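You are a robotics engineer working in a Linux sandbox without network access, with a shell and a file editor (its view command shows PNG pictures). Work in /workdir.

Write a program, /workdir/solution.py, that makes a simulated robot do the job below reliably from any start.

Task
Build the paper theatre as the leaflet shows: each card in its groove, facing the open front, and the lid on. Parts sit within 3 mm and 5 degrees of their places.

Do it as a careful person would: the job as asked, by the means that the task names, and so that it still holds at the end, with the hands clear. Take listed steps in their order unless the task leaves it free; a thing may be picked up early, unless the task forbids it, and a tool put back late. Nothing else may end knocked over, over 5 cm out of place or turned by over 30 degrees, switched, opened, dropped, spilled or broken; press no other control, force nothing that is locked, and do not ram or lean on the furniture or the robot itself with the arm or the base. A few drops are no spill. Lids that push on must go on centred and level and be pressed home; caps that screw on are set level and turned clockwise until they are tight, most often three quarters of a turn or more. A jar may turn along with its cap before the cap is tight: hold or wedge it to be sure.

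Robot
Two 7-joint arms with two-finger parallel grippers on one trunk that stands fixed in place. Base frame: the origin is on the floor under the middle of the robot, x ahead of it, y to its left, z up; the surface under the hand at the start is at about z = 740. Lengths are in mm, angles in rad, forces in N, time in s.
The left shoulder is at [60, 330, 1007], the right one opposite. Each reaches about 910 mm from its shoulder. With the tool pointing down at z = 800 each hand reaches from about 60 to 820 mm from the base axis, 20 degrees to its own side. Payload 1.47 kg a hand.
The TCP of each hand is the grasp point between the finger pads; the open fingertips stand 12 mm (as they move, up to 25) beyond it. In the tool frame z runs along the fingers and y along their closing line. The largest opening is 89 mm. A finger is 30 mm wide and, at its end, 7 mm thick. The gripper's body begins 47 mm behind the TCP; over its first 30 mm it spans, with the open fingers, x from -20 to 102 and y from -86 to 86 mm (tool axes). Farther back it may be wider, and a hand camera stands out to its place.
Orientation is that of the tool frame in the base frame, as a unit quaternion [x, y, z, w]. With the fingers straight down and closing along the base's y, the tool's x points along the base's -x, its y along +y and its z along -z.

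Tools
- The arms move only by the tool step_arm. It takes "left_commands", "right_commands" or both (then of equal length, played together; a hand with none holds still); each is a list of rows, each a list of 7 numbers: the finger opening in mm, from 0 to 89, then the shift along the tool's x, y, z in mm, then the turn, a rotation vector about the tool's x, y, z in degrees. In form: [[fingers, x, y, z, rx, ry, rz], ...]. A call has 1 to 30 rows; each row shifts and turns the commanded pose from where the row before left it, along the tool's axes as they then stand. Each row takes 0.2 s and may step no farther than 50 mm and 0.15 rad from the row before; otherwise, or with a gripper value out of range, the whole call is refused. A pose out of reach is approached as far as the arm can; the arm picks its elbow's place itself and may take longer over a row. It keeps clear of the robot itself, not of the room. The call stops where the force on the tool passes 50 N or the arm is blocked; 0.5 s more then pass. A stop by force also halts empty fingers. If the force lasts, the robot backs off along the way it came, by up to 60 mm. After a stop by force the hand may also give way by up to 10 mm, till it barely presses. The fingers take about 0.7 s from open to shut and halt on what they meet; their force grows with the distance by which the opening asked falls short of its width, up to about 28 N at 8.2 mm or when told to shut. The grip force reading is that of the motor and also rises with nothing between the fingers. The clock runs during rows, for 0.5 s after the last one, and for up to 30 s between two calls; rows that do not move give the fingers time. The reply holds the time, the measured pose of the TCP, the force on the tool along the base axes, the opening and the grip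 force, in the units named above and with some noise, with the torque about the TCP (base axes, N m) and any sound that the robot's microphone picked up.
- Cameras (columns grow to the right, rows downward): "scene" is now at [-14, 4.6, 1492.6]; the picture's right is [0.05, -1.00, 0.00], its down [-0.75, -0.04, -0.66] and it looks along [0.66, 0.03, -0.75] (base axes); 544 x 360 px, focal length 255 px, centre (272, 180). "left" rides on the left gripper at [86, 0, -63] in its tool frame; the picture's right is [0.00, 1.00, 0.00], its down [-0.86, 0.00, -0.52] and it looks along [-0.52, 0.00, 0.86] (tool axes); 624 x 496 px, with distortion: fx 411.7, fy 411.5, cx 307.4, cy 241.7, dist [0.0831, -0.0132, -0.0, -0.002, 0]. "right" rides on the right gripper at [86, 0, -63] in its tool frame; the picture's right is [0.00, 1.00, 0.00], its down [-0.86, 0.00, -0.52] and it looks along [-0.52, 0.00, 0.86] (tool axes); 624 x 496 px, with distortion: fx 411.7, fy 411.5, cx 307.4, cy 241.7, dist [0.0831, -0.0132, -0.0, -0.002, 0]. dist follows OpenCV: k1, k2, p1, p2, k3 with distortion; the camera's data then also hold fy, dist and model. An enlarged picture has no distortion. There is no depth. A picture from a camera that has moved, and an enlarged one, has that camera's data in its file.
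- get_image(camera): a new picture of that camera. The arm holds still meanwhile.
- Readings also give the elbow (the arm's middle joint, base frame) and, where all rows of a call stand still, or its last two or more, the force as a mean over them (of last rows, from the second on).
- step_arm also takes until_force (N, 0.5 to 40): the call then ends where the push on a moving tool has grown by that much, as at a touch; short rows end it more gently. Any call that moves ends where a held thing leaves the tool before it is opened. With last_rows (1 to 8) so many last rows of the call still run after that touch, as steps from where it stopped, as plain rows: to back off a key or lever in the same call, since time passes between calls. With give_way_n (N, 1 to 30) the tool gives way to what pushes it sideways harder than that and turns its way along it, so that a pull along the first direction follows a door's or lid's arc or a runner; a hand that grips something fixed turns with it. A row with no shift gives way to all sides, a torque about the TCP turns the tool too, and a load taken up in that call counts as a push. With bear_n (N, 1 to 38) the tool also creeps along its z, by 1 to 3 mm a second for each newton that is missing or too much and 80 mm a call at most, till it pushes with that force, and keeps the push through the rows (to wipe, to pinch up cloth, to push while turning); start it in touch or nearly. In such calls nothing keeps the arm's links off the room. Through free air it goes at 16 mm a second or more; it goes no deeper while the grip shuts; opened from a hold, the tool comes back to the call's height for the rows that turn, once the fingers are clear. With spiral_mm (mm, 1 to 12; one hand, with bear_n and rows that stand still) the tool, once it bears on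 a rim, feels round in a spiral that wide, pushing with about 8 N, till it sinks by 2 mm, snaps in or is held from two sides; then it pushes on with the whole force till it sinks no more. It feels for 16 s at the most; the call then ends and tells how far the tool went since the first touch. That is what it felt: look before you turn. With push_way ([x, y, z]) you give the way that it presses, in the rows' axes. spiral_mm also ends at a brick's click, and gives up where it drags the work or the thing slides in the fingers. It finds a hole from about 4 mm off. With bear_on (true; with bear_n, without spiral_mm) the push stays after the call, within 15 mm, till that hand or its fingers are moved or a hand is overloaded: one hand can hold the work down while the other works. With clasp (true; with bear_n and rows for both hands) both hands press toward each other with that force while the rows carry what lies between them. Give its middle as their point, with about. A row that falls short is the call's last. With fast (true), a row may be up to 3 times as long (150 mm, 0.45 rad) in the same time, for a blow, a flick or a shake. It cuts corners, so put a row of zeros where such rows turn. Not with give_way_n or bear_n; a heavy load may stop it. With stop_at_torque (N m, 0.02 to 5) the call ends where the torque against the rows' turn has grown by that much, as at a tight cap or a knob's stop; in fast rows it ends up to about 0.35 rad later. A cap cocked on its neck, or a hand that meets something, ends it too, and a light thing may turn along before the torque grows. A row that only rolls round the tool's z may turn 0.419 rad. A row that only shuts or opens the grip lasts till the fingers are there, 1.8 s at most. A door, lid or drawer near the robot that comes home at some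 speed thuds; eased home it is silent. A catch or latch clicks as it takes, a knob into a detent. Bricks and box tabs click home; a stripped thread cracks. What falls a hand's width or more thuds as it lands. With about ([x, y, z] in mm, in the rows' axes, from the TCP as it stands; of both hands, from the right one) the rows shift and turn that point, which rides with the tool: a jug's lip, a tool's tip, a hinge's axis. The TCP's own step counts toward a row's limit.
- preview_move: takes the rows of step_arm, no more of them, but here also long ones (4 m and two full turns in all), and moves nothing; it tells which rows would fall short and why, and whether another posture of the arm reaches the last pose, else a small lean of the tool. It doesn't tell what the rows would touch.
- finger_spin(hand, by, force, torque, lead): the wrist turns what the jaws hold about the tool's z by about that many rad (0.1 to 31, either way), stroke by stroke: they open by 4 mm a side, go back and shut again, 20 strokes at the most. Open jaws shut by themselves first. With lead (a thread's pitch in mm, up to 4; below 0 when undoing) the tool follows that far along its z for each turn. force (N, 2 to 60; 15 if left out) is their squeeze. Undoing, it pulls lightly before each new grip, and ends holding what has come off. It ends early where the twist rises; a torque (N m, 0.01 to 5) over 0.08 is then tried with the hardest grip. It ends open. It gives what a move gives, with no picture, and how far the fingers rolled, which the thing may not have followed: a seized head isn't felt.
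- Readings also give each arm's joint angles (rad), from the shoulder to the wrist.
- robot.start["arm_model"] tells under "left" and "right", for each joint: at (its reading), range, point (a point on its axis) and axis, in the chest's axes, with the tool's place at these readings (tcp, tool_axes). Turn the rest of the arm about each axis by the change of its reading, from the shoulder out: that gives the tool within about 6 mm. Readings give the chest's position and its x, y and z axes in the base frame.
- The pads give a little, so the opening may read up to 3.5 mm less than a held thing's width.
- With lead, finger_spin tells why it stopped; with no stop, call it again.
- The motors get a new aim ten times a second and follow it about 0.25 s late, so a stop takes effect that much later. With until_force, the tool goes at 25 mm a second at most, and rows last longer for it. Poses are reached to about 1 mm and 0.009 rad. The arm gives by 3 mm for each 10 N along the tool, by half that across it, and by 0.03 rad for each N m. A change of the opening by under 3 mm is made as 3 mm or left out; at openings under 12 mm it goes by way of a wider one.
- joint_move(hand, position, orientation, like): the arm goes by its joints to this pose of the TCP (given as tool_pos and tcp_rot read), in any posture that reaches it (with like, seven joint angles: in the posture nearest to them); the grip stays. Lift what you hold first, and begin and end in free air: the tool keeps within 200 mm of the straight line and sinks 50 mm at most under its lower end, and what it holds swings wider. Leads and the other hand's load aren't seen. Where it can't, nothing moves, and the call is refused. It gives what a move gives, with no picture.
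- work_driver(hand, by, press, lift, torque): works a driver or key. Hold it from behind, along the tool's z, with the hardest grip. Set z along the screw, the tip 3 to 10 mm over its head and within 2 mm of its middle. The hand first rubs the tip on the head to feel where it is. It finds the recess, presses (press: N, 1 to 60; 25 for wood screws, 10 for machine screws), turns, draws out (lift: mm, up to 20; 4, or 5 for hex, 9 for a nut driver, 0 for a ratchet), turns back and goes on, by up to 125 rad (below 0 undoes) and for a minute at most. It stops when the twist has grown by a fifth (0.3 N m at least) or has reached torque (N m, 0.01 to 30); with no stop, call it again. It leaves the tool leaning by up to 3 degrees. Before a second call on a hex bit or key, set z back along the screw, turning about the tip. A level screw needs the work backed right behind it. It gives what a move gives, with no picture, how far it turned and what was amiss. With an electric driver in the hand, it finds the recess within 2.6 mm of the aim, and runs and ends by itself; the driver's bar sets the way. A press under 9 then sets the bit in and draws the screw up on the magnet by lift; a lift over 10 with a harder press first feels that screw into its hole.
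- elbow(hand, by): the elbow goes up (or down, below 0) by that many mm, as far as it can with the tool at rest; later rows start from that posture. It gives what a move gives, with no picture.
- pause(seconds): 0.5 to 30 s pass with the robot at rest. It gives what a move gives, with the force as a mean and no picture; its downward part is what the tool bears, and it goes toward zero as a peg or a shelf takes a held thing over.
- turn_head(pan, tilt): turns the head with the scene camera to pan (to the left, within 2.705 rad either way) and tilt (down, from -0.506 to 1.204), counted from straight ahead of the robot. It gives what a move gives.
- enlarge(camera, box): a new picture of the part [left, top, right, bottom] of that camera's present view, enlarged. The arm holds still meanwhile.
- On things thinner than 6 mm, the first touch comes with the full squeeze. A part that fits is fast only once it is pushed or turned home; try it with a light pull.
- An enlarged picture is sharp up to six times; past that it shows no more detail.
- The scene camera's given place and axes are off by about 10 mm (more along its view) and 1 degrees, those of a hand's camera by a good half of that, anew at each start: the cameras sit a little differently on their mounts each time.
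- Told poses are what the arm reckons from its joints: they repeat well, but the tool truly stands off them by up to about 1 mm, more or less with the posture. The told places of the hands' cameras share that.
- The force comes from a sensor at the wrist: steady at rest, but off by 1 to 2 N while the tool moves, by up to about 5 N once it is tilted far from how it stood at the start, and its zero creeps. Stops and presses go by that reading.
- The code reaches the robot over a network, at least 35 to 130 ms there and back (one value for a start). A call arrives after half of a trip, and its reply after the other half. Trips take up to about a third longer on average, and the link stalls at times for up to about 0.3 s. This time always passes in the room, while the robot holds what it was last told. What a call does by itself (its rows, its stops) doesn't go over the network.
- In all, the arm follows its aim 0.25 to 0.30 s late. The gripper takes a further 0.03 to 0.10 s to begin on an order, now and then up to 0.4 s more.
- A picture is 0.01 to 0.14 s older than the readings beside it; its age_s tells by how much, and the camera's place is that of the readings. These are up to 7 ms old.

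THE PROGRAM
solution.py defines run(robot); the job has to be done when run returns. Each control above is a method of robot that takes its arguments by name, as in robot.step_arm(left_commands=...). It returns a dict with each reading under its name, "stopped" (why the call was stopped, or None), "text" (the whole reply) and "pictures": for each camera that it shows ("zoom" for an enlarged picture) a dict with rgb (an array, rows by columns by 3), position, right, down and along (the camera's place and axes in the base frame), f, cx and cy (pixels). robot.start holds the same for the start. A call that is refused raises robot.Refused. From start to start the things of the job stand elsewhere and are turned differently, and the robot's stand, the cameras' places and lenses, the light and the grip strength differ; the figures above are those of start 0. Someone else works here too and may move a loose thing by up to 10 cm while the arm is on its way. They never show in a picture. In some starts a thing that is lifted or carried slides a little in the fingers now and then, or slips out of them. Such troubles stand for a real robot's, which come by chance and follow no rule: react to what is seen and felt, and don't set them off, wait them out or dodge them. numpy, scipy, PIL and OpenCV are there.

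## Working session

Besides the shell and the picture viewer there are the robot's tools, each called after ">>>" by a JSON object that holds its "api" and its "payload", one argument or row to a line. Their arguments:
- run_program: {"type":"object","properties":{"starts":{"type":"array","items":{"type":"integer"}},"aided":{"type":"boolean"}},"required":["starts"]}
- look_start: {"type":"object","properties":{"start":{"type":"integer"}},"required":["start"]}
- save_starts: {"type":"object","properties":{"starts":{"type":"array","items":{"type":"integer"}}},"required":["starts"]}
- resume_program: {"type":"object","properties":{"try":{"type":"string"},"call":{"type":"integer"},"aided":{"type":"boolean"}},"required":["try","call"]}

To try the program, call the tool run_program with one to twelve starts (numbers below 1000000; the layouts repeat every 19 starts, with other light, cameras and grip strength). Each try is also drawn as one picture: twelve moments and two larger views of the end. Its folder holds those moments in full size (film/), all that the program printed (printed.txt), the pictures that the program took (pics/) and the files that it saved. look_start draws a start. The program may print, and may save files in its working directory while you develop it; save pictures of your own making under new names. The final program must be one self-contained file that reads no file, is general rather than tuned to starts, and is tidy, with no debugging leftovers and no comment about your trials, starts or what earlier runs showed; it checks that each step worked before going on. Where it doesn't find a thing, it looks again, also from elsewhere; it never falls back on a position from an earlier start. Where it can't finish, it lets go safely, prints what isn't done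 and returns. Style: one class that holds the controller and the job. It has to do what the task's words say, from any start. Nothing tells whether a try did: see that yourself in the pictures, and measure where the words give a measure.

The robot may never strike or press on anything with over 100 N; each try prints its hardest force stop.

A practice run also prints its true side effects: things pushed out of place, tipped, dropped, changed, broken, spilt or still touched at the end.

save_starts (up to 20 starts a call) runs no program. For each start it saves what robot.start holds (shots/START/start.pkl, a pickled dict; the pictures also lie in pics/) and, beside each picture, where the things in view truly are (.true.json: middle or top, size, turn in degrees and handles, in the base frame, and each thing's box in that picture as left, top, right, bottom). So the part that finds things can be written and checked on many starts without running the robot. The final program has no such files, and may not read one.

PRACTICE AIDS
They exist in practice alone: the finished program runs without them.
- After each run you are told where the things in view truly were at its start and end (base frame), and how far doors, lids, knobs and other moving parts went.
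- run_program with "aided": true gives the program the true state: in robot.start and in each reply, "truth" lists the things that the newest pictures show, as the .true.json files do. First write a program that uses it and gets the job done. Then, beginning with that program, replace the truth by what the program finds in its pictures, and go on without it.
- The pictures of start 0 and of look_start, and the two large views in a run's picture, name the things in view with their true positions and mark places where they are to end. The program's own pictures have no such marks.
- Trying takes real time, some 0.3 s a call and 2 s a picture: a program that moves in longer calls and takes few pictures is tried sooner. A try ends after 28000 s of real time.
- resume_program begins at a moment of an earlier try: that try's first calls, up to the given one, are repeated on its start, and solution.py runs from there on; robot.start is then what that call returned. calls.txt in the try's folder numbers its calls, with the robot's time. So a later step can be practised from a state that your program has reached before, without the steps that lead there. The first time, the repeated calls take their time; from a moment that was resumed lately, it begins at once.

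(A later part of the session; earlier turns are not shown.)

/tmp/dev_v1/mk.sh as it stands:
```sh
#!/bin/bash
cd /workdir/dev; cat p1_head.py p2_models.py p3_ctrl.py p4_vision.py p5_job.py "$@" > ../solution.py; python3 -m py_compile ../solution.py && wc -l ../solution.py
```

>>> {"api": "run_program", "payload": {
  "starts": [156,176,177,178,179,180,181,182,183,184,185,186]
}}

```text
start 156: the program ran to its end; ended at 412 s after 199 calls; force stops 0; side effects: none; picture: runs/051_start156/film.png
truly, at the start (base frame, mm): theatre case middle [640.0, 72.0, 791.0], turned 116.0 degrees; sky card middle [693.0, -284.0, 791.0], turned -97.0 degrees; mountain card middle [571.0, 312.0, 791.0], turned -92.0 degrees; pine card middle [657.0, 449.0, 791.0], turned -92.0 degrees; cottage card middle [598.0, -277.0, 791.0], turned -97.0 degrees; orchard card middle [502.0, 456.0, 791.0], turned -92.0 degrees; fence card middle [660.0, -144.0, 791.0], turned -97.0 degrees; arch card middle [729.0, 306.0, 791.0], turned -92.0 degrees; theatre lid middle [516.0, -136.0, 763.0], turned -97.0 degrees
truly, at the end (base frame, mm): theatre case middle [439.0, 52.0, 791.0], turned -90.0 degrees; sky card middle [481.0, 51.0, 797.0], turned -90.0 degrees; mountain card middle [466.0, 52.0, 797.0], turned -90.0 degrees; pine card middle [451.0, 51.0, 797.0], turned -90.0 degrees; cottage card middle [436.0, 52.0, 797.0], turned -90.0 degrees; orchard card middle [420.0, 52.0, 797.0], turned -91.0 degrees; fence card middle [406.0, 52.0, 797.0], turned -90.0 degrees; arch card middle [391.0, 52.0, 797.0], turned -90.0 degrees; theatre lid middle [439.0, 52.0, 852.0], turned -90.0 degrees; paper theatre parts board middle [616.0, 381.0, 749.0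], turned -92.0 degrees; paper theatre parts board middle [588.0, -200.0, 749.0], turned -97.0 degrees
The theatre is built.

start 176: the program ran to its end; ended at 421 s after 199 calls; force stops 0; side effects: none; picture: runs/051_start176/film.png
truly, at the start (base frame, mm): theatre case middle [712.0, 101.0, 791.0], turned 119.0 degrees; sky card middle [825.0, -277.0, 791.0], turned -83.0 degrees; mountain card middle [660.0, 319.0, 791.0], turned -93.0 degrees; pine card middle [747.0, 455.0, 791.0], turned -93.0 degrees; cottage card middle [732.0, -294.0, 791.0], turned -83.0 degrees; orchard card middle [592.0, 463.0, 791.0], turned -93.0 degrees; fence card middle [758.0, -150.0, 791.0], turned -83.0 degrees; arch card middle [818.0, 311.0, 791.0], turned -93.0 degrees; theatre lid middle [617.0, -178.0, 763.0], turned -83.0 degrees
truly, at the end (base frame, mm): theatre case middle [450.0, 32.0, 791.0], turned -91.0 degrees; sky card middle [492.0, 31.0, 797.0], turned -91.0 degrees; mountain card middle [477.0, 31.0, 797.0], turned -91.0 degrees; pine card middle [462.0, 31.0, 797.0], turned -91.0 degrees; cottage card middle [447.0, 32.0, 797.0], turned -91.0 degrees; orchard card middle [432.0, 33.0, 797.0], turned -91.0 degrees; fence card middle [417.0, 33.0, 797.0], turned -91.0 degrees; arch card middle [402.0, 33.0, 797.0], turned -91.0 degrees; theatre lid middle [450.0, 32.0, 852.0], turned -91.0 degrees; paper theatre parts board middle [703.0, 387.0, 749.0], turned -93.0 degrees; paper theatre parts board middle [699.0, -223.0, 749.0], turned -83.0 degrees
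The theatre is built.

start 177: the program ran to its end; ended at 441 s after 220 calls; force stops 0; side effects: none; picture: runs/051_start177/film.png
truly, at the start (base frame, mm): theatre case middle [608.0, 122.0, 791.0], turned 88.0 degrees; sky card middle [705.0, -291.0, 791.0], turned -90.0 degrees; mountain card middle [563.0, 312.0, 791.0], turned -90.0 degrees; pine card middle [642.0, 453.0, 791.0], turned -90.0 degrees; cottage card middle [610.0, -296.0, 791.0], turned -90.0 degrees; orchard card middle [487.0, 452.0, 791.0], turned -90.0 degrees; fence card middle [656.0, -156.0, 791.0], turned -90.0 degrees; arch card middle [721.0, 313.0, 791.0], turned -90.0 degrees; theatre lid middle [512.0, -166.0, 763.0], turned -90.0 degrees; paper theatre parts board middle [592.0, -221.0, 749.0], turned -90.0 degrees; paper theatre parts board middle [604.0, 382.0, 749.0], turned -90.0 degrees
truly, at the end (base frame, mm): theatre case middle [450.0, 28.0, 791.0], turned -90.0 degrees; sky card middle [492.0, 27.0, 797.0], turned -90.0 degrees; mountain card middle [477.0, 27.0, 797.0], turned -90.0 degrees; pine card middle [462.0, 28.0, 797.0], turned -90.0 degrees; cottage card middle [446.0, 27.0, 797.0], turned -90.0 degrees; orchard card middle [431.0, 27.0, 797.0], turned -90.0 degrees; fence card middle [417.0, 28.0, 797.0], turned -90.0 degrees; arch card middle [402.0, 28.0, 797.0], turned -90.0 degrees; theatre lid middle [450.0, 28.0, 852.0], turned -90.0 degrees; paper theatre parts board middle [604.0, 382.0, 749.0], turned -90.0 degrees; paper theatre parts board middle [592.0, -221.0, 749.0], turned -90.0 degrees
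Trying again, as the lid slipped out of the fingers.
The theatre is built.

start 178: the program ran to its end; ended at 415 s after 201 calls; force stops 0; side effects: none; picture: runs/051_start178/film.png
truly, at the start (base frame, mm): theatre case middle [649.0, 111.0, 791.0], turned -41.0 degrees; sky card middle [712.0, -306.0, 791.0], turned -101.0 degrees; mountain card middle [615.0, 307.0, 791.0], turned -91.0 degrees; pine card middle [698.0, 445.0, 791.0], turned -91.0 degrees; cottage card middle [618.0, -292.0, 791.0], turned -101.0 degrees; orchard card middle [543.0, 448.0, 791.0], turned -91.0 degrees; fence card middle [690.0, -164.0, 791.0], turned -101.0 degrees; arch card middle [773.0, 304.0, 791.0], turned -91.0 degrees; theatre lid middle [547.0, -146.0, 763.0], turned -101.0 degrees; paper theatre parts board middle [614.0, -215.0, 749.0], turned -101.0 degrees; paper theatre parts board middle [658.0, 376.0, 749.0], turned -91.0 degrees
truly, at the end (base frame, mm): theatre case middle [439.0, 30.0, 791.0], turned -90.0 degrees; sky card middle [481.0, 30.0, 797.0], turned -90.0 degrees; mountain card middle [466.0, 30.0, 797.0], turned -90.0 degrees; pine card middle [451.0, 29.0, 797.0], turned -90.0 degrees; cottage card middle [436.0, 30.0, 797.0], turned -90.0 degrees; orchard card middle [421.0, 30.0, 797.0], turned -90.0 degrees; fence card middle [406.0, 29.0, 797.0], turned -90.0 degrees; arch card middle [391.0, 30.0, 797.0], turned -90.0 degrees; theatre lid middle [439.0, 30.0, 852.0], turned -90.0 degrees; paper theatre parts board middle [658.0, 376.0, 749.0], turned -91.0 degrees; paper theatre parts board middle [614.0, -215.0, 749.0], turned -101.0 degrees
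The theatre is built.

start 179: the program ran to its end; ended at 394 s after 198 calls; force stops 0; side effects: none; picture: runs/051_start179/film.png
truly, at the start (base frame, mm): theatre case middle [589.0, 114.0, 791.0], turned -29.0 degrees; sky card middle [700.0, -297.0, 791.0], turned -97.0 degrees; mountain card middle [560.0, 286.0, 791.0], turned -88.0 degrees; pine card middle [634.0, 429.0, 791.0], turned -88.0 degrees; cottage card middle [605.0, -289.0, 791.0], turned -97.0 degrees; orchard card middle [480.0, 423.0, 791.0], turned -88.0 degrees; fence card middle [668.0, -156.0, 791.0], turned -97.0 degrees; arch card middle [718.0, 292.0, 791.0], turned -88.0 degrees; theatre lid middle [524.0, -148.0, 763.0], turned -97.0 degrees; paper theatre parts board middle [596.0, -213.0, 749.0], turned -97.0 degrees; paper theatre parts board middle [599.0, 358.0, 749.0], turned -88.0 degrees
truly, at the end (base frame, mm): theatre case middle [450.0, 40.0, 791.0], turned -89.0 degrees; sky card middle [492.0, 41.0, 797.0], turned -89.0 degrees; mountain card middle [478.0, 41.0, 797.0], turned -89.0 degrees; pine card middle [462.0, 41.0, 797.0], turned -90.0 degrees; cottage card middle [448.0, 41.0, 797.0], turned -89.0 degrees; orchard card middle [432.0, 41.0, 797.0], turned -89.0 degrees; fence card middle [417.0, 41.0, 797.0], turned -89.0 degrees; arch card middle [403.0, 40.0, 797.0], turned -89.0 degrees; theatre lid middle [451.0, 41.0, 852.0], turned -89.0 degrees; paper theatre parts board middle [599.0, 358.0, 749.0], turned -88.0 degrees; paper theatre parts board middle [596.0, -213.0, 749.0], turned -97.0 degrees
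The theatre is built.

start 180: the program ran to its end; ended at 397 s after 199 calls; force stops 0; side effects: none; picture: runs/051_start180/film.png
truly, at the start (base frame, mm): theatre case middle [650.0, 60.0, 791.0], turned 3.0 degrees; sky card middle [702.0, -240.0, 791.0], turned -68.0 degrees; mountain card middle [561.0, 268.0, 791.0], turned -80.0 degrees; pine card middle [615.0, 419.0, 791.0], turned -80.0 degrees; cottage card middle [616.0, -280.0, 791.0], turned -68.0 degrees; orchard card middle [463.0, 392.0, 791.0], turned -80.0 degrees; fence card middle [606.0, -133.0, 791.0], turned -68.0 degrees; arch card middle [717.0, 295.0, 791.0], turned -80.0 degrees; theatre lid middle [468.0, -212.0, 763.0], turned -64.0 degrees; paper theatre parts board middle [589.0, 344.0, 749.0], turned -80.0 degrees; paper theatre parts board middle [571.0, -217.0, 749.0], turned -68.0 degrees
truly, at the end (base frame, mm): theatre case middle [450.0, 29.0, 791.0], turned -90.0 degrees; sky card middle [492.0, 29.0, 797.0], turned -90.0 degrees; mountain card middle [477.0, 29.0, 797.0], turned -90.0 degrees; pine card middle [461.0, 29.0, 797.0], turned -90.0 degrees; cottage card middle [447.0, 30.0, 797.0], turned -90.0 degrees; orchard card middle [432.0, 30.0, 797.0], turned -90.0 degrees; fence card middle [417.0, 30.0, 797.0], turned -90.0 degrees; arch card middle [402.0, 30.0, 797.0], turned -90.0 degrees; theatre lid middle [450.0, 30.0, 852.0], turned -90.0 degrees; paper theatre parts board middle [589.0, 344.0, 749.0], turned -80.0 degrees; paper theatre parts board middle [570.0, -218.0, 749.0], turned -68.0 degrees
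The theatre is built.

start 181: the program ran to its end; ended at 637 s after 282 calls; force stops 0; side effects: none; picture: runs/051_start181/film.png
truly, at the start (base frame, mm): theatre case middle [688.0, 86.0, 791.0], turned 98.0 degrees; sky card middle [729.0, -320.0, 791.0], turned -93.0 degrees; mountain card middle [607.0, 259.0, 791.0], turned -88.0 degrees; pine card middle [682.0, 402.0, 791.0], turned -88.0 degrees; cottage card middle [634.0, -321.0, 791.0], turned -93.0 degrees; orchard card middle [527.0, 397.0, 791.0], turned -88.0 degrees; fence card middle [685.0, -183.0, 791.0], turned -93.0 degrees; arch card middle [765.0, 264.0, 791.0], turned -88.0 degrees; theatre lid middle [522.0, -187.0, 763.0], turned -66.0 degrees; paper theatre parts board middle [646.0, 331.0, 749.0], turned -88.0 degrees
truly, at the end (base frame, mm): theatre case middle [450.0, 29.0, 791.0], turned -90.0 degrees; sky card middle [492.0, 29.0, 797.0], turned -91.0 degrees; mountain card middle [477.0, 30.0, 797.0], turned -90.0 degrees; pine card middle [462.0, 29.0, 797.0], turned -90.0 degrees; cottage card middle [448.0, 29.0, 797.0], turned -90.0 degrees; orchard card middle [432.0, 29.0, 797.0], turned -90.0 degrees; fence card middle [418.0, 30.0, 797.0], turned -90.0 degrees; arch card middle [403.0, 29.0, 797.0], turned -91.0 degrees; theatre lid middle [451.0, 30.0, 852.0], turned -90.0 degrees; paper theatre parts board middle [646.0, 331.0, 749.0], turned -88.0 degrees; paper theatre parts board middle [619.0, -245.0, 749.0], turned -93.0 degrees
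Trying again, as the sky slipped out of the fingers.
The theatre is built.

start 182: the program ran to its end; ended at 480 s after 235 calls; force stops 0; side effects: none; picture: runs/051_start182/film.png
truly, at the start (base frame, mm): theatre case middle [579.0, 79.0, 791.0], turned -93.0 degrees; sky card middle [722.0, -256.0, 791.0], turned -90.0 degrees; mountain card middle [561.0, 280.0, 791.0], turned -85.0 degrees; pine card middle [628.0, 426.0, 791.0], turned -85.0 degrees; cottage card middle [627.0, -260.0, 791.0], turned -90.0 degrees; orchard card middle [474.0, 413.0, 791.0], turned -85.0 degrees; fence card middle [672.0, -121.0, 791.0], turned -90.0 degrees; arch card middle [718.0, 294.0, 791.0], turned -85.0 degrees; theatre lid middle [529.0, -130.0, 763.0], turned -90.0 degrees; paper theatre parts board middle [608.0, -185.0, 749.0], turned -90.0 degrees
truly, at the end (base frame, mm): theatre case middle [451.0, 50.0, 791.0], turned -91.0 degrees; sky card middle [493.0, 49.0, 797.0], turned -91.0 degrees; mountain card middle [478.0, 50.0, 797.0], turned -91.0 degrees; pine card middle [464.0, 50.0, 797.0], turned -91.0 degrees; cottage card middle [448.0, 51.0, 797.0], turned -91.0 degrees; orchard card middle [433.0, 51.0, 797.0], turned -91.0 degrees; fence card middle [418.0, 51.0, 797.0], turned -91.0 degrees; arch card middle [403.0, 51.0, 797.0], turned -91.0 degrees; theatre lid middle [452.0, 51.0, 852.0], turned -91.0 degrees; paper theatre parts board middle [596.0, 353.0, 749.0], turned -85.0 degrees; paper theatre parts board middle [608.0, -185.0, 749.0], turned -90.0 degrees
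The theatre is built.

start 183: the program ran to its end; ended at 394 s after 198 calls; force stops 0; side effects: none; picture: runs/051_start183/film.png
truly, at the start (base frame, mm): theatre case middle [606.0, 140.0, 791.0], turned -87.0 degrees; sky card middle [708.0, -189.0, 791.0], turned -89.0 degrees; mountain card middle [571.0, 417.0, 791.0], turned -93.0 degrees; pine card middle [658.0, 553.0, 791.0], turned -93.0 degrees; cottage card middle [613.0, -195.0, 791.0], turned -89.0 degrees; orchard card middle [503.0, 561.0, 791.0], turned -93.0 degrees; fence card middle [655.0, -55.0, 791.0], turned -89.0 degrees; arch card middle [729.0, 410.0, 791.0], turned -93.0 degrees; theatre lid middle [509.0, -51.0, 763.0], turned -104.0 degrees; paper theatre parts board middle [593.0, -121.0, 749.0], turned -89.0 degrees
truly, at the end (base frame, mm): theatre case middle [420.0, 109.0, 791.0], turned -90.0 degrees; sky card middle [461.0, 109.0, 797.0], turned -90.0 degrees; mountain card middle [447.0, 109.0, 797.0], turned -90.0 degrees; pine card middle [432.0, 109.0, 797.0], turned -90.0 degrees; cottage card middle [417.0, 110.0, 797.0], turned -90.0 degrees; orchard card middle [402.0, 110.0, 797.0], turned -90.0 degrees; fence card middle [386.0, 110.0, 797.0], turned -90.0 degrees; arch card middle [372.0, 110.0, 797.0], turned -90.0 degrees; theatre lid middle [420.0, 110.0, 852.0], turned -90.0 degrees; paper theatre parts board middle [616.0, 485.0, 749.0], turned -93.0 degrees
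The theatre is built.

start 184: the program ran to its end; ended at 421 s after 199 calls; force stops 0; side effects: none; picture: runs/051_start184/film.png
truly, at the start (base frame, mm): theatre case middle [707.0, 52.0, 791.0], turned 20.0 degrees; sky card middle [753.0, -348.0, 791.0], turned -97.0 degrees; mountain card middle [618.0, 260.0, 791.0], turned -91.0 degrees; pine card middle [700.0, 398.0, 791.0], turned -91.0 degrees; cottage card middle [658.0, -341.0, 791.0], turned -97.0 degrees; orchard card middle [545.0, 401.0, 791.0], turned -91.0 degrees; fence card middle [720.0, -207.0, 791.0], turned -97.0 degrees; arch card middle [776.0, 257.0, 791.0], turned -91.0 degrees; theatre lid middle [576.0, -199.0, 763.0], turned -97.0 degrees; paper theatre parts board middle [660.0, 329.0, 749.0], turned -91.0 degrees
truly, at the end (base frame, mm): theatre case middle [451.0, 30.0, 791.0], turned -90.0 degrees; sky card middle [493.0, 30.0, 797.0], turned -90.0 degrees; mountain card middle [478.0, 29.0, 797.0], turned -90.0 degrees; pine card middle [463.0, 29.0, 797.0], turned -90.0 degrees; cottage card middle [448.0, 30.0, 797.0], turned -90.0 degrees; orchard card middle [433.0, 30.0, 797.0], turned -90.0 degrees; fence card middle [418.0, 29.0, 797.0], turned -90.0 degrees; arch card middle [403.0, 29.0, 797.0], turned -90.0 degrees; theatre lid middle [451.0, 30.0, 852.0], turned -90.0 degrees; paper theatre parts board middle [661.0, 329.0, 749.0], turned -91.0 degrees; paper theatre parts board middle [649.0, -264.0, 749.0], turned -97.0 degrees
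The theatre is built.

start 185: the program ran to its end; ended at 408 s after 198 calls; force stops 0; side effects: none; picture: runs/051_start185/film.png
truly, at the start (base frame, mm): theatre case middle [706.0, 27.0, 791.0], turned -24.0 degrees; sky card middle [789.0, -358.0, 791.0], turned -84.0 degrees; mountain card middle [673.0, 213.0, 791.0], turned -91.0 degrees; pine card middle [755.0, 352.0, 791.0], turned -91.0 degrees; cottage card middle [695.0, -372.0, 791.0], turned -84.0 degrees; orchard card middle [600.0, 354.0, 791.0], turned -91.0 degrees; fence card middle [726.0, -228.0, 791.0], turned -84.0 degrees; arch card middle [831.0, 212.0, 791.0], turned -91.0 degrees; theatre lid middle [594.0, -263.0, 763.0], turned -176.0 degrees; paper theatre parts board middle [669.0, -300.0, 749.0], turned -84.0 degrees; paper theatre parts board middle [715.0, 283.0, 749.0], turned -91.0 degrees
truly, at the end (base frame, mm): theatre case middle [450.0, 31.0, 791.0], turned -90.0 degrees; sky card middle [492.0, 31.0, 797.0], turned -90.0 degrees; mountain card middle [477.0, 31.0, 797.0], turned -90.0 degrees; pine card middle [462.0, 31.0, 797.0], turned -90.0 degrees; cottage card middle [447.0, 31.0, 797.0], turned -90.0 degrees; orchard card middle [432.0, 31.0, 797.0], turned -90.0 degrees; fence card middle [417.0, 31.0, 797.0], turned -90.0 degrees; arch card middle [402.0, 31.0, 797.0], turned -90.0 degrees; theatre lid middle [450.0, 31.0, 852.0], turned -90.0 degrees; paper theatre parts board middle [668.0, -300.0, 749.0], turned -84.0 degrees; paper theatre parts board middle [711.0, 281.0, 749.0], turned -90.0 degrees
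The theatre is built.

start 186: the program ran to its end; ended at 487 s after 236 calls; force stops 0; side effects: none; picture: runs/051_start186/film.png
truly, at the start (base frame, mm): theatre case middle [666.0, 2.0, 791.0], turned 69.0 degrees; sky card middle [735.0, -326.0, 791.0], turned -78.0 degrees; mountain card middle [614.0, 227.0, 791.0], turned -85.0 degrees; pine card middle [681.0, 373.0, 791.0], turned -85.0 degrees; cottage card middle [643.0, -352.0, 791.0], turned -78.0 degrees; orchard card middle [527.0, 360.0, 791.0], turned -85.0 degrees; fence card middle [657.0, -205.0, 791.0], turned -78.0 degrees; arch card middle [771.0, 240.0, 791.0], turned -85.0 degrees; theatre lid middle [519.0, -246.0, 763.0], turned -78.0 degrees; paper theatre parts board middle [609.0, -282.0, 749.0], turned -78.0 degrees
truly, at the end (base frame, mm): theatre case middle [450.0, 29.0, 791.0], turned -89.0 degrees; sky card middle [493.0, 29.0, 797.0], turned -89.0 degrees; mountain card middle [477.0, 28.0, 797.0], turned -89.0 degrees; pine card middle [462.0, 29.0, 797.0], turned -89.0 degrees; cottage card middle [448.0, 29.0, 797.0], turned -89.0 degrees; orchard card middle [432.0, 29.0, 797.0], turned -89.0 degrees; fence card middle [418.0, 28.0, 797.0], turned -89.0 degrees; arch card middle [402.0, 28.0, 797.0], turned -89.0 degrees; theatre lid middle [451.0, 28.0, 852.0], turned -89.0 degrees; paper theatre parts board middle [648.0, 300.0, 749.0], turned -85.0 degrees; paper theatre parts board middle [608.0, -283.0, 749.0], turned -78.0 degrees
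The theatre is built.
```

```bash
cd /workdir/dev; ./sm.sh 051 | cut -c1-400
```

```text
051_start156: on:0.95
051_start176: on:1.00
051_start177: on:0.02 lid?1.00,1.00 on:1.00
051_start178: on:1.00
051_start179: on:1.00
051_start180: on:1.00
051_start181: (684,-317,19) plan1 D D rd14s+ H H seated. on:1.00
051_start182: on:1.00
051_start183: on:1.00
051_start184: on:1.00
051_start185: on:1.00
051_start186: on:1.00
```

```bash
cd /workdir/dev; cat mk.sh; wc -l p*.py; cat p1_head.py p2_models.py
```

```text
#!/bin/bash
cd /workdir/dev; cat p1_head.py p2_models.py p3_ctrl.py p4_vision.py p5_job.py p6_recover.py p7_main.py "$@" > ../solution.py; python3 -m py_compile ../solution.py && wc -l ../solution.py
    76 p1_head.py
   395 p2_models.py
   363 p2_v2.py
   392 p2_v4.py
   172 p3_ctrl.py
   162 p4_vision.py
   377 p5_job.py
   333 p5_old.py
   248 p6_old.py
   422 p6_recover.py
   381 p6_v2.py
   377 p6_v3.py
   388 p6_v4.py
    31 p7_main.py
    10 plot.py
  4127 total
"""Builds the paper theatre: seven cards into their grooves, back to front, then the lid."""
from collections import namedtuple
from contextlib import suppress
from functools import cache
from heapq import heappop, heappush
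from itertools import product

import cv2
import numpy as np
from scipy.spatial import ConvexHull
from scipy.spatial.transform import Rotation
from scipy.stats import siegelslopes

SIDE = {"left": 1, "right": -1}
OTHER = {"left": "right", "right": "left"}
UP = np.array([0.0, 0.0, 1.0])
TABLE = 740.0
OPEN = 89.0
Hold = namedtuple("Hold", "cost opening depth scoop pose")


def frame(position=(0, 0, 0), turn=(0, 0, 0)):
    """A pose as a 4 x 4 matrix, from a position and a rotation vector in degrees."""
    pose = np.eye(4)
    pose[:3, :3] = Rotation.from_rotvec(np.radians(turn)).as_matrix()
    pose[:3, 3] = position
    return pose


def upright(position, yaw):
    return frame(position, (0, 0, yaw))


def pointing_down(position, yaw):
    return upright(position, yaw) @ frame(turn=(0, 180, 0))


def turn_of(pose):
    return np.degrees(Rotation.from_matrix(pose[:3, :3]).as_rotvec())


def yaw_of(pose):
    return np.degrees(np.arctan2(-pose[0, 1], pose[1, 1]))


def wrap(angle):
    return (angle + 180.0) % 360.0 - 180.0


def levelled(pose, height=TABLE):
    return upright((*pose[:2, 3], height), yaw_of(pose))


def apart(first, second):
    """Distance in mm and angle in degrees between two poses."""
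    gap = np.linalg.inv(first) @ second
    return np.array([np.linalg.norm(gap[:3, 3]), np.linalg.norm(turn_of(gap))])


def carry(pose, points):
    return np.asarray(points, float) @ pose[:3, :3].T + pose[:3, 3]


def shifted(pose, shift):
    return frame(shift) @ pose


def turned(pose, turn, about=None):
    """The pose turned by a rotation vector in base axes, about a point or its own origin."""
    about = pose[:3, 3] if about is None else np.asarray(about)
    return frame(about, turn) @ frame(-about) @ pose


inv = np.linalg.inv
norm = np.linalg.norm

# The kit, in mm. Every part's x runs along its width, y to its back and z up.
# The case's origin is under its middle, a card's in its middle, the lid's on its top face.
ORDER = ["sky", "mountain", "pine", "cottage", "orchard", "fence", "arch"]
CASE_X, CASE_Y, CASE_Z = 68.6, 55.95, 102.7
WALL_X, WALL_Y, RIB_X, FLOOR = 60.85, 50.1, 56.15, 12.0
GROOVES = [42.0 - 15.0 * i for i in range(7)]
CARD = np.array([60.0, 0.75, 45.0])
LID_X, LID_Y, LID_PLATE, LID_HEIGHT, KNOB = 72.5, 59.7, 4.0, 12.0, 22.0
LID_PLAY = 0.8
LID_HOME = frame(UP * (CASE_Z + LID_PLATE))
PAPER_X, PAPER_Y = 66.5, 53.7
ROSES = [(-50, 31), (10, 42), (-21, -15), (-46, -27), (-6, -33), (23, -23), (22, -38),
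         (44, -34), (51, -15)]
BOARD_X, BOARD_Y, BOARD, STAND = 140.0, 150.0, 6.0, 12.0
STANDS = {"big set": {"mountain": (70, -42), "pine": (-70, 39), "orchard": (-70, -116), "arch": (70, 116)},
          "small set": {"sky": (70, 114), "cottage": (75, 19), "fence": (-65, 64)}}
FINGERTIP, PINCH, DEEP = 25.0, 20.0, 10.0
TRAVEL = TABLE + 235.0

# The floor plan on which grasps and pushes are tried, and the robot's own body in it.
PLAN_LOW, PLAN_SIZE, CELL = np.array([-200.0, -800.0]), (650, 950), 2.0
BODY = [((-300, -485, 0), (185, 485, TABLE + 25)), ((-300, -480, 0), (10, 480, 1500)),
        ((0, 230, 0), (160, 430, 1100)), ((0, -430, 0), (160, -230, 1100))]

# What tells a card's top and front: a colour, places (x, z) that have it, places that lack it.
MARKS = {"sky": ("fence", [(26, 20), (29, 15), (-38, 22), (-24, 14), (45, 26)], [(-26, -20), (38, -22)]),
         "mountain": ("mountain", [(-22, 1), (-18, 4), (-14, 7)], [(22, 4), (17, 6), (-30, 22), (25, 22)]),
         "pine": ("pine", [(-13, -14), (-13, -8), (45, -14), (45, -5)], [(13, -14), (-45, -12), (13, 26)]),
         "cottage": ("cottage", [(10, 1), (20, -7), (23, -11)], [(-10, 1), (-20, -6), (-23, -14), (0, 28)]),
         "orchard": ("orchard", [(-42, 3), (-34, 23), (-48, 17)], [(42, 3), (34, 20), (46, 17)]),
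         "fence": ("fence", [(-20, -28), (-14, -28)], [(20, -28), (14, -28), (20, 28), (-14, 28)]),
         "arch": ("rose", [(-46, 31), (46, 31), (-36, 36), (36, 36)], [(-46, -31), (46, -31)])}

# Colours as (log red/green, log blue/green).
COLOURS = {"sky": (-0.31, 0.55), "mountain": (0.32, 0.55), "pine": (-0.85, -0.01),
           "cottage": (1.2, 0.23), "orchard": (-0.51, -0.45), "fence": (0.2, -1.07),
           "rose": (1.05, 0.2), "wood": (0.15, -0.27)}

# How far a pose may be off, in its own axes: three shifts in mm and three turns in degrees.
FIXED = np.full(6, 1e-3)
STANDING = np.array([15, 15, 0.4, 0.2, 0.2, 8])
ROUGH = np.array([15, 15, 8, 1.5, 1.5, 8])
LEANING = np.array([15, 15, 1, 2.5, 0.5, 8])
PINCHED = np.array([5, 1, 5, 1, 4, 1])
SLOTTED = np.array([0.05, 0.2, 5, 0.1, 1, 0.1])
FALLEN = np.array([6, 6, 6, 6, 6, 6])
BY_KNOB = np.array([4, 4, 5, 4, 4, 5])
UNKNOWN_MOUNT = np.array([8, 8, 10, 0.8, 0.8, 0.8])
KNOWN_MOUNT = np.array([3, 3, 3, 0.3, 0.3, 0.3])


def line(start, end, count):
    return np.linspace(start, end, 2 * count + 1)[1::2]


def edge_model(edges, **rest):
    """Samples edges given as (start, end, samples, way to the side with more of the tone)."""
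    points = np.vstack([line(a, b, count) for a, b, count, _ in edges])
    counts = [edge[2] for edge in edges]
    along = np.repeat([np.subtract(b, a) / norm(np.subtract(b, a)) for a, b, _, _ in edges], counts, 0)
    toward = np.repeat([np.zeros(3) if edge[3] is None else edge[3] for edge in edges], counts, 0)
    return {"points": points, "along": along, "toward": toward, "channels": np.eye(3), **rest}


def case_model():
    x, y, z = CASE_X, CASE_Y, CASE_Z
    edges = [((-x, y, z), (x, y, z), 14, None), ((-WALL_X, WALL_Y, z), (WALL_X, WALL_Y, z), 14, None),
             ((-x, y, 0), (x, y, 0), 10, None), ((-x, -y, 0), (x, -y, 0), 10, None),
             ((-RIB_X, -y, FLOOR), (RIB_X, -y, FLOOR), 8, None),
             ((-RIB_X, WALL_Y, FLOOR), (RIB_X, WALL_Y, FLOOR), 6, None)]
    boxes = [((-x, WALL_Y, 0), (x, y, z)), ((-x, -y, 0), (x, y, FLOOR))]
    fine, rib_top, taper = [], z - 0.8, z - 6.0
    for s in (-1, 1):
        edges += [((s * x, -y, z), (s * x, y, z), 14, None), ((s * x, -y, 0), (s * x, y, 0), 10, None),
                  ((s * WALL_X, -y, z), (s * WALL_X, WALL_Y, z), 14, None),
                  ((s * x, -y, 0), (s * x, -y, z), 10, None), ((s * x, y, 0), (s * x, y, z), 10, None),
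                  ((s * RIB_X, -y, FLOOR), (s * RIB_X, -y, taper), 8, None),
                  ((s * x, -y, z), (s * WALL_X, -y, z), 2, None)]
        boxes += [np.sort([(s * WALL_X, -y, 0), (s * x, y, z)], 0),
                  np.sort([(s * RIB_X, -y, 0), (s * x, y, taper)], 0)]
        for groove in GROOVES:
            for e in (-1, 1):
                slot, mouth = groove + 1.23 * e, groove + 3.26 * e
                edges.append(((s * RIB_X, slot, FLOOR), (s * RIB_X, slot, taper), 3, (0, e, 0)))
                fine.append(((s * RIB_X, mouth, rib_top), (s * WALL_X, mouth, rib_top), 1, (0, e, 0)))
            if groove != GROOVES[-1]:
                fine.append(((s * RIB_X, groove - 4, rib_top), (s * RIB_X, groove - 11, rib_top), 1, None))
    model = edge_model(edges + fine, boxes=boxes, tone="light", full=0.35)
    model["bold"] = np.abs(model["toward"]).sum(1) == 0
    return model


def slab_model(half, middle, counts, outward, **rest):
    """A box that shows by its outline; outward is 1 where the tone lies outside it, else -1."""
    edges, faces = [], []
    for axis, count in enumerate(counts):
        along, first, second = np.roll(np.eye(3), -axis, 0)
        for a, b in ((-1, -1), (-1, 1), (1, -1), (1, 1)):
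            out = a * first + b * second
            edges.append((middle + (out - along) * half, middle + (out + along) * half, count, out * outward))
            faces += [(a * first, b * second)] * count
    return edge_model(edges, faces=np.array(faces), **rest)


def rectangle(x, y, count):
    corners = [(-x, -y, 0), (x, -y, 0), (x, y, 0), (-x, y, 0)]
    return np.vstack([line(corners[i - 1], corners[i], count) for i in range(4)])


def board_model(stands):
    half = np.array([BOARD_X, BOARD_Y, BOARD / 2])
    middles = [np.array([x, y, BOARD + STAND / 2]) for x, y in stands.values()]
    boxes = [(UP * half - half, UP * half + half)] + [(m - (31, 9, STAND / 2), m + (31, 9, STAND / 2)) for m in middles]
    probes = [("wood", rectangle(BOARD_X + 12, BOARD_Y + 12, 10), 1.0),
              ("wood", rectangle(BOARD_X - 12, BOARD_Y - 12, 10), -1.0)]
    return slab_model(half, UP * half, (24, 24, 1), 1, boxes=boxes, tone="wood", probes=probes, full=0.7)


def card_model(name, in_stand):
    bars = [line((-58, 0, 39), (58, 0, 39), 10)]
    around = [line((-58, 0, 53), (58, 0, 53), 10)]
    for s in (-1, 1):
        bars += [line((s * 56, 0, -44), (s * 56, 0, 36), 8), line((s * 36, 0, -41), (s * 58, 0, -41), 2)]
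        around += [line((s * 67, 0, -40), (s * 67, 0, 45), 8), line((s * 36, 0, -53), (s * 58, 0, -53), 2)]
    window = np.vstack([line((-42, 0, z), (42, 0, z), 6) for z in (-15, 0, 15)])
    probes = [(name, np.vstack(bars), 1.0), (name, np.vstack(around), -0.7)]
    if name == "sky":
        probes = [(name, np.vstack(bars + [window]), 1.0), (name, np.vstack(around), -1.0)]
    if name == "arch":
        probes = [(name, np.vstack(bars), 1.3), (name, np.vstack(around), -0.65), (name, window, -0.65),
                  ("rose", np.array([(-46, 0, 32), (46, 0, 32)]), 0.4)]
    boxes = [(-CARD, CARD)]
    if in_stand:
        boxes.append(((-31, -9, -46), (31, 9, -33)))
        probes += [("wood", line((-28, -7, -35), (28, -7, -35), 6), 0.5),
                   ("wood", line((-28, -26, -45), (28, -26, -45), 6), -0.5)]
    return slab_model(CARD, 0, (14, 1, 12), -1, boxes=boxes, tone=name, probes=probes,
                      full=0.9 if in_stand else 0.55)


def lid_model():
    edges = []
    for s in (-1, 1):
        edges += [((s * PAPER_X, -PAPER_Y, 0), (s * PAPER_X, PAPER_Y, 0), 24, (s, 0, 0)),
                  ((-PAPER_X, s * PAPER_Y, 0), (PAPER_X, s * PAPER_Y, 0), 28, (0, s, 0))]
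    roses = np.c_[ROSES, np.zeros(len(ROSES))]
    bare = np.array([(-25, 35, 0), (-25, 15, 0), (30, 20, 0), (50, 35, 0), (50, 12, 0), (-52, 2, 0)])
    rim = np.vstack([line(a, b, 5) for a, b, _, _ in edges])
    probes = [("rose", roses, 1.0), ("rose", bare, -1.0),
              ("wood", rim * 1.05, 0.3), ("wood", rim * 0.93, -0.3)]
    boxes = [((-LID_X, -LID_Y, -LID_HEIGHT), (LID_X, LID_Y, 0)), ((-12, -12, 0), (12, 12, KNOB + 1))]
    return edge_model(edges, boxes=boxes, tone="warm", probes=probes, full=1.05,
                      channels=np.array([[1.0], [0.0], [-1.0]]))


def fingertip(opening):
    """How far the fingertips stand beyond the tool's point."""
    return FINGERTIP - 0.0021 * (opening - 15.0) ** 2


def gripper_boxes(opening):
    half, tip = opening / 2, fingertip(opening)
    boxes = [((-40, -45, -200), (40, 45, -47))]
    for s in (-1, 1):
        boxes += [np.sort([(-17, s * half, -50), (17, s * (half + 9), tip + 1)], 0),
                  np.sort([(-17, s * half, -50), (17, s * (half + 18), tip - 14)], 0),
                  np.sort([(-19, s * half, -60), (19, s * (half + 30), tip - 40)], 0)]
    return boxes


def project(view, points):
    """Pixels of points given in the camera's frame."""
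    depth = np.maximum(points[..., 2], 1.0)
    x, y = points[..., 0] / depth, points[..., 1] / depth
    k1, k2, p1, p2, k3 = view["dist"]
    r = np.minimum(x * x + y * y, 2.0)
    gain = 1 + r * (k1 + r * (k2 + r * k3))
    bent = [x * gain + 2 * p1 * x * y + p2 * (r + 2 * x * x), y * gain + p1 * (r + 2 * y * y) + 2 * p2 * x * y]
    return np.stack(bent, -1) * view["focal"] + view["centre"]


def sample(image, pixels):
    grid = pixels.reshape(len(pixels), -1, 2).astype(np.float32)
    values = cv2.remap(image, grid, None, cv2.INTER_LINEAR)
    return values.reshape(pixels.shape[:-1] + image.shape[2:])


def hidden(points, eye, boxes):
    """Which points the boxes hide from the eye."""
    rays = (eye - points)[:, None] + 1e-9
    boxes = np.asarray(boxes, float)
    low = (boxes[:, 0] + 0.25 - points[:, None]) / rays
    high = (boxes[:, 1] - 0.25 - points[:, None]) / rays
    enter, leave = np.minimum(low, high).max(2), np.maximum(low, high).min(2)
    return ((enter < leave) & (leave > 0) & (enter < 1)).any(1)


def white_balance(view):
    """Gains that give the table's wood its usual colour; None where too little of it shows."""
    table = np.mgrid[300:800:10, -450:650:10, TABLE:TABLE + 1].reshape(3, -1).T
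    logs = np.log(sample(view["image"], project(view, carry(inv(view["told"]), table))) + 8)
    casts = logs - logs[:, [1]] - (0.14, 0, -0.23)
    wooden = (np.abs(casts) < 0.14).all(1) & (logs[:, 1] > 4.5)
    return np.exp(-np.median(casts[wooden], 0)) if wooden.sum() > 300 else None


def tone(view, name):
    """A picture of how much each pixel has of a colour or quality."""
    if name not in view["tones"]:
        image = view["image"]
        logs = np.log(image + 8)
        red, blue = logs[..., 0] - logs[..., 1], logs[..., 2] - logs[..., 1]
        if name == "light":
            result = logs[..., 1]
        elif name == "warm":
            result = (image[..., 0] - image[..., 2]) / 100
        elif name == "arch":
            bright = np.clip((logs[..., 1] - np.median(logs[..., 1]) + 0.6) / 0.9, 0, 1)
            result = bright * np.clip(2.4 - np.hypot(red, blue) / 0.11, 0, 1)
        elif name == "white":
            wooden = (tone(view, "wood") > 0.5) & (image[..., 1] > 70)
            off = [value - (np.median(value[wooden]) if wooden.any() else usual)
                   for value, usual in ((red, 0.14), (blue, -0.23), (logs[..., 1], 5.0))]
            result = np.clip(2.5 - np.hypot((off[0] + 0.125) / 0.022, (off[1] - 0.2) / 0.04), 0, 1) * (off[2] > -0.6)
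            result[image.min(2) > 230] = 1
        else:
            size = norm(COLOURS[name])
            a, b = np.array(COLOURS[name]) / size
            depth, off = (red * a + blue * b) / size, red * b - blue * a
            result = np.clip(depth / 0.3 - 1.2, 0, 1) * np.exp(-(off / 0.24) ** 4)
        view["tones"][name] = result.astype(np.float32)
    return view["tones"][name]


def edge_field(view, blur):
    """Strength and doubled direction of the edges between wooden surfaces and their ground."""
    light = tone(view, "light")
    dx, dy = (cv2.Sobel(light, cv2.CV_32F, *order) / 8 for order in ((1, 0), (0, 1)))
    power = cv2.GaussianBlur(dx * dx + dy * dy, (0, 0), 1.0) + 0.015 ** 2
    field = np.dstack([dx * dx - dy * dy, 2 * dx * dy]) / power[..., None]
    wooden = cv2.dilate(cv2.GaussianBlur(tone(view, "wood"), (0, 0), 1.5), np.ones((5, 5)))
    return cv2.GaussianBlur(field * wooden[..., None], (0, 0), blur) * blur ** 0.5


def find_edges(view, model, pixels, normals, polarity, reach):
    """Offset along each normal to the likeliest edge within reach, and that edge's weight."""
    steps = np.arange(-reach - 2, reach + 2.01, 0.5)
    tangents = normals[:, ::-1] * (1, -1)
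    grid = (pixels[:, None, None] + steps[:, None, None] * normals[:, None, None]
            + np.linspace(-2.5, 2.5, 5)[:, None] * tangents[:, None, None])
    profile = sample(view["image"], grid).mean(2) @ model["channels"]
    slope = norm(profile[:, 2:] - profile[:, :-2], axis=2)[:, 1:-1]
    shade = sample(tone(view, model["tone"]), grid).mean(2)
    agrees = ((shade[:, 4:] - shade[:, :-4]) * polarity[:, None] > 0.02) | (polarity == 0)[:, None]
    steps, middle = steps[3:-3], slope[:, 1:-1]
    peak = (middle >= slope[:, :-2]) & (middle > slope[:, 2:]) & agrees[:, 1:-1] & (middle > 2)
    score = peak * np.minimum(middle, 10 + 0.15 * middle) * np.exp(-1.5 * (steps / reach) ** 2)
    rows, best = np.arange(len(pixels)), score.argmax(1)
    before, top, after = (slope[rows, best + i] for i in range(3))
    offset = steps[best] + 0.25 * (before - after) / np.minimum(before - 2 * top + after, -1e-6)
    found = score.max(1) > 0
    return np.where(found, offset, 0.0), found * np.minimum(top / 8, 1)


def colour_distance(view, name):
    """Each pixel's distance from a card's colour, in radians; below zero inside that colour."""
    mask = (tone(view, "white" if name == "arch" else name) > 0.45).astype(np.uint8)
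    mask = cv2.morphologyEx(mask, cv2.MORPH_OPEN, np.ones((3, 3)))
    outside, inside = (cv2.distanceTransform(part, cv2.DIST_L2, 5) for part in (1 - mask, mask))
    return np.clip(outside - inside, -200, 200) / view["focal"][0]


def fit_outline(field, low, step, seeds):
    """Card poses whose outlines lie where a distance on a grid is zero, the best first."""
    random = np.random.default_rng(0)
    outline = np.vstack([card_ring(0, 9), card_ring(-7, 4)])

    def cost(places, turns):
        cells = (places[..., None, :] + outline @ turns.swapaxes(-1, -2) - low) / step
        cells = np.clip(cells + 0.5, 0, np.array(field.shape) - 1).astype(int)
        gaps = field[cells[..., 0], cells[..., 1], cells[..., 2]]
        return np.abs(gaps[..., :36]).mean(-1) + np.clip(4 - gaps[..., 36:], 0, 8).mean(-1)

    turns = Rotation.random(4000, random_state=1).as_matrix()
    places = seeds[random.integers(len(seeds), size=4000)] - turns[:, :, 0] * random.uniform(-60, 60, (4000, 1))
    places -= turns[:, :, 2] * CARD[2]
    for reach, count in zip(np.geomspace(16, 1, 36), np.geomspace(600, 30, 36).astype(int)):
        chosen = np.argsort(cost(places, turns))[:count]
        noise = random.normal(size=(count, 24, 6)) * random.uniform(0, reach, (count, 24, 1))
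        noise[:, 0] = 0
        swings = Rotation.from_rotvec(noise[..., 3:].reshape(-1, 3) / 50).as_matrix().reshape(count, 24, 3, 3)
        places, turns = places[chosen, None] + noise[..., :3], swings @ turns[chosen, None]
        best = np.arange(count), cost(places, turns).argmin(1)
        places, turns = places[best], turns[best]
    poses = np.tile(np.eye(4), (len(places), 1, 1))
    poses[:, :3, :3], poses[:, :3, 3] = turns, places
    return poses[np.argsort(cost(places, turns))]


@cache
def hand_outline(opening):
    """Points on the hand's surface, with the layer of the relief that each is tried against."""
    half, tip = opening / 2, fingertip(opening)
    knuckle = 51 + 0.55 * opening - 0.0017 * opening ** 2
    finger = [(half, tip), (half + 3.3, tip), (half + 6.5, tip), (half + 13.5, tip - 8.5),
              (half, tip - 20), (half + 13.5, tip - 25), (half + 17, tip - 44)]
    fine = [(x, s * y, z) for x in np.linspace(-15, 15, 6) for s in (-1, 1) for y, z in finger]
    fine += [(x, y, tip) for x in (-15, 0, 15) for y in np.linspace(-half, half, 7)[1:-1]]
    coarse = [(0, s * y, z) for s in (-1, 1)
              for y, z in np.linspace((half + 20, tip - 50), (knuckle - 5, tip - 64 - opening / 8), 3)]
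    coarse += [(0, s * (knuckle - 8), -68) for s in (-1, 1)]
    coarse += [(x, y, z) for y in np.linspace(-44, 44, 6)
               for x, z in ((-16, -50), (2, -50), (20, -50), (-28, -95), (28, -95), (-28, -120), (28, -120))]
    coarse += [(x, y, z) for y in (-15, 15)
               for x, z in ((-54, -86), (-54, -118), (46, -105), (64, -85), (82, -66), (100, -76))]
    coarse += [(x, y, z) for x, y in product((-32, 32), repeat=2) for z in (-150, -190, -230, -280)]
    coarse += [(x, y, z) for x, y in ((45, 0), (0, 45), (-45, 0), (0, -45)) for z in (-130, -170, -210, -250)]
    return np.array(fine + coarse, np.float32), np.repeat([0, 1], [len(fine), len(coarse)])


def relief_of(solids):
    """Heights over the floor plan, as a fine and a coarse layer, of solids given as (pose, boxes)."""
    heights = np.zeros(PLAN_SIZE, np.float32)
    blocks = [carry(pose, list(product(*np.transpose(box)))) for pose, boxes in solids for box in boxes]
    for corners in sorted(blocks, key=lambda corners: corners[:, 2].max()):
        cells = np.round((corners[:, 1::-1] - PLAN_LOW[::-1]) * 16 / CELL).astype(np.int32)
        cv2.fillConvexPoly(heights, cv2.convexHull(cells), float(corners[:, 2].max()), shift=4)
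    return np.array([cv2.dilate(heights, cv2.getStructuringElement(cv2.MORPH_ELLIPSE, (size, size))) + lift
                     for size, lift in ((3, 0), (13, 8))])


def height_at(relief, points, layers=0):
    cells = np.clip((points[..., :2] - PLAN_LOW) / CELL + 0.5, 0, np.array(PLAN_SIZE) - 1).astype(int)
    return relief[layers, cells[..., 0], cells[..., 1]]


def headroom(relief, poses, points, layers=0):
    """How far the lowest of some points, carried by each of the poses, stays over the relief."""
    points = points @ poses[..., :3, :3].swapaxes(-1, -2) + poses[..., None, :3, 3]
    return (points[..., 2] - height_at(relief, points, layers)).min(-1)


def card_ring(inset, count):
    """Points round a card, that far inside its outline."""
    return rectangle(CARD[0] - inset, CARD[2] - inset, count)[:, [0, 2, 1]]


def heading(way):
    return np.degrees(np.arctan2(way[1], way[0]))


def settled(relief, place, yaw):
    """The pose in which a card comes to rest when it is laid flat over a place."""
    points = carry(upright(place, yaw), np.mgrid[-56:56:13j, -41:41:10j, :1].reshape(3, -1).T)
    points[:, 2] = height_at(relief, points)
    planes = ConvexHull([*points, (*place[:2], -100)]).equations
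    planes = planes[planes[:, 2] > 0.01]
    heights = -(planes[:, :2] @ place[:2] + planes[:, 3]) / planes[:, 2]
    flat = upright((*place[:2], heights.min() + CARD[1]), yaw) @ frame(turn=(90, 0, 0))
    return turned(flat, np.degrees(np.cross(UP, planes[heights.argmin(), :3])))


def card_edge(edge):
    """The middle of a card's top (0) or further edges, with x along the edge and z outward."""
    return frame(turn=(0, 90 * edge, 0)) @ frame((0, 0, CARD[0 if edge % 2 else 2]))


def edge_hold(edge, flip, offset=0.0, skew=0.0, bend=0.0, depth=PINCH, aside=0.0):
    """The tool on a card's edge: skewed within the card's plane, bent out of it, tips at a depth."""
    return (card_edge(edge) @ frame((offset, 0, 0), (0, skew, 0)) @ frame(turn=(-bend, 0, 0))
            @ pointing_down((0, aside, FINGERTIP - depth), flip))


def card_holds():
    """The ways to take a fallen card. A pinch takes an edge between the pads.

    A scoop puts one pad under a raised edge or corner, at an angle to the card.
    """
    holds = []
    for edge, flip in product(range(4), (0, 180)):
        half = CARD[2 if edge % 2 else 0]
        jaws = [(*jaw, depth) for jaw in ((14, 0), (28, 0), (28, -12), (28, 12)) for depth in (PINCH, 8)]
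        for offset, skew, (opening, bend, depth) in product(
                np.linspace(10 - half, half - 10, 9), (-40, -20, 0, 20, 40), jaws + [(14, -20, 6), (14, 20, 6)]):
            cost = abs(offset) / 4 + abs(skew) / 2 + 2 * abs(bend) + (28 - opening) / 2 + 3 * (PINCH - depth)
            holds.append(Hold(cost, opening, depth, 0, edge_hold(edge, flip, offset, skew, bend, depth)))
        spots = [(offset, 0) for offset in np.linspace(-half, half, 11)]
        spots += [(end * half, end * skew) for end in (-1, 1) for skew in (22, 45)]
        for (offset, skew), bend, depth in product(spots, range(12, 48, 5), (14, 10, 7, 5, 3)):
            if depth >= DEEP or (abs(offset) < half - 15 and depth * np.sin(np.radians(bend)) > 1.9):
                cost = 40 + abs(offset) * 3 / depth + abs(skew) / 2 + bend + 200 / depth
                opening = 24 if depth * np.tan(np.radians(bend)) > 11 else 18
                pose = edge_hold(edge, flip, offset, skew, bend, depth, opening / 2 - 0.5)
                holds.append(Hold(cost, opening, depth, CARD[0 if edge % 2 else 2] * 2, pose))
    return holds
```

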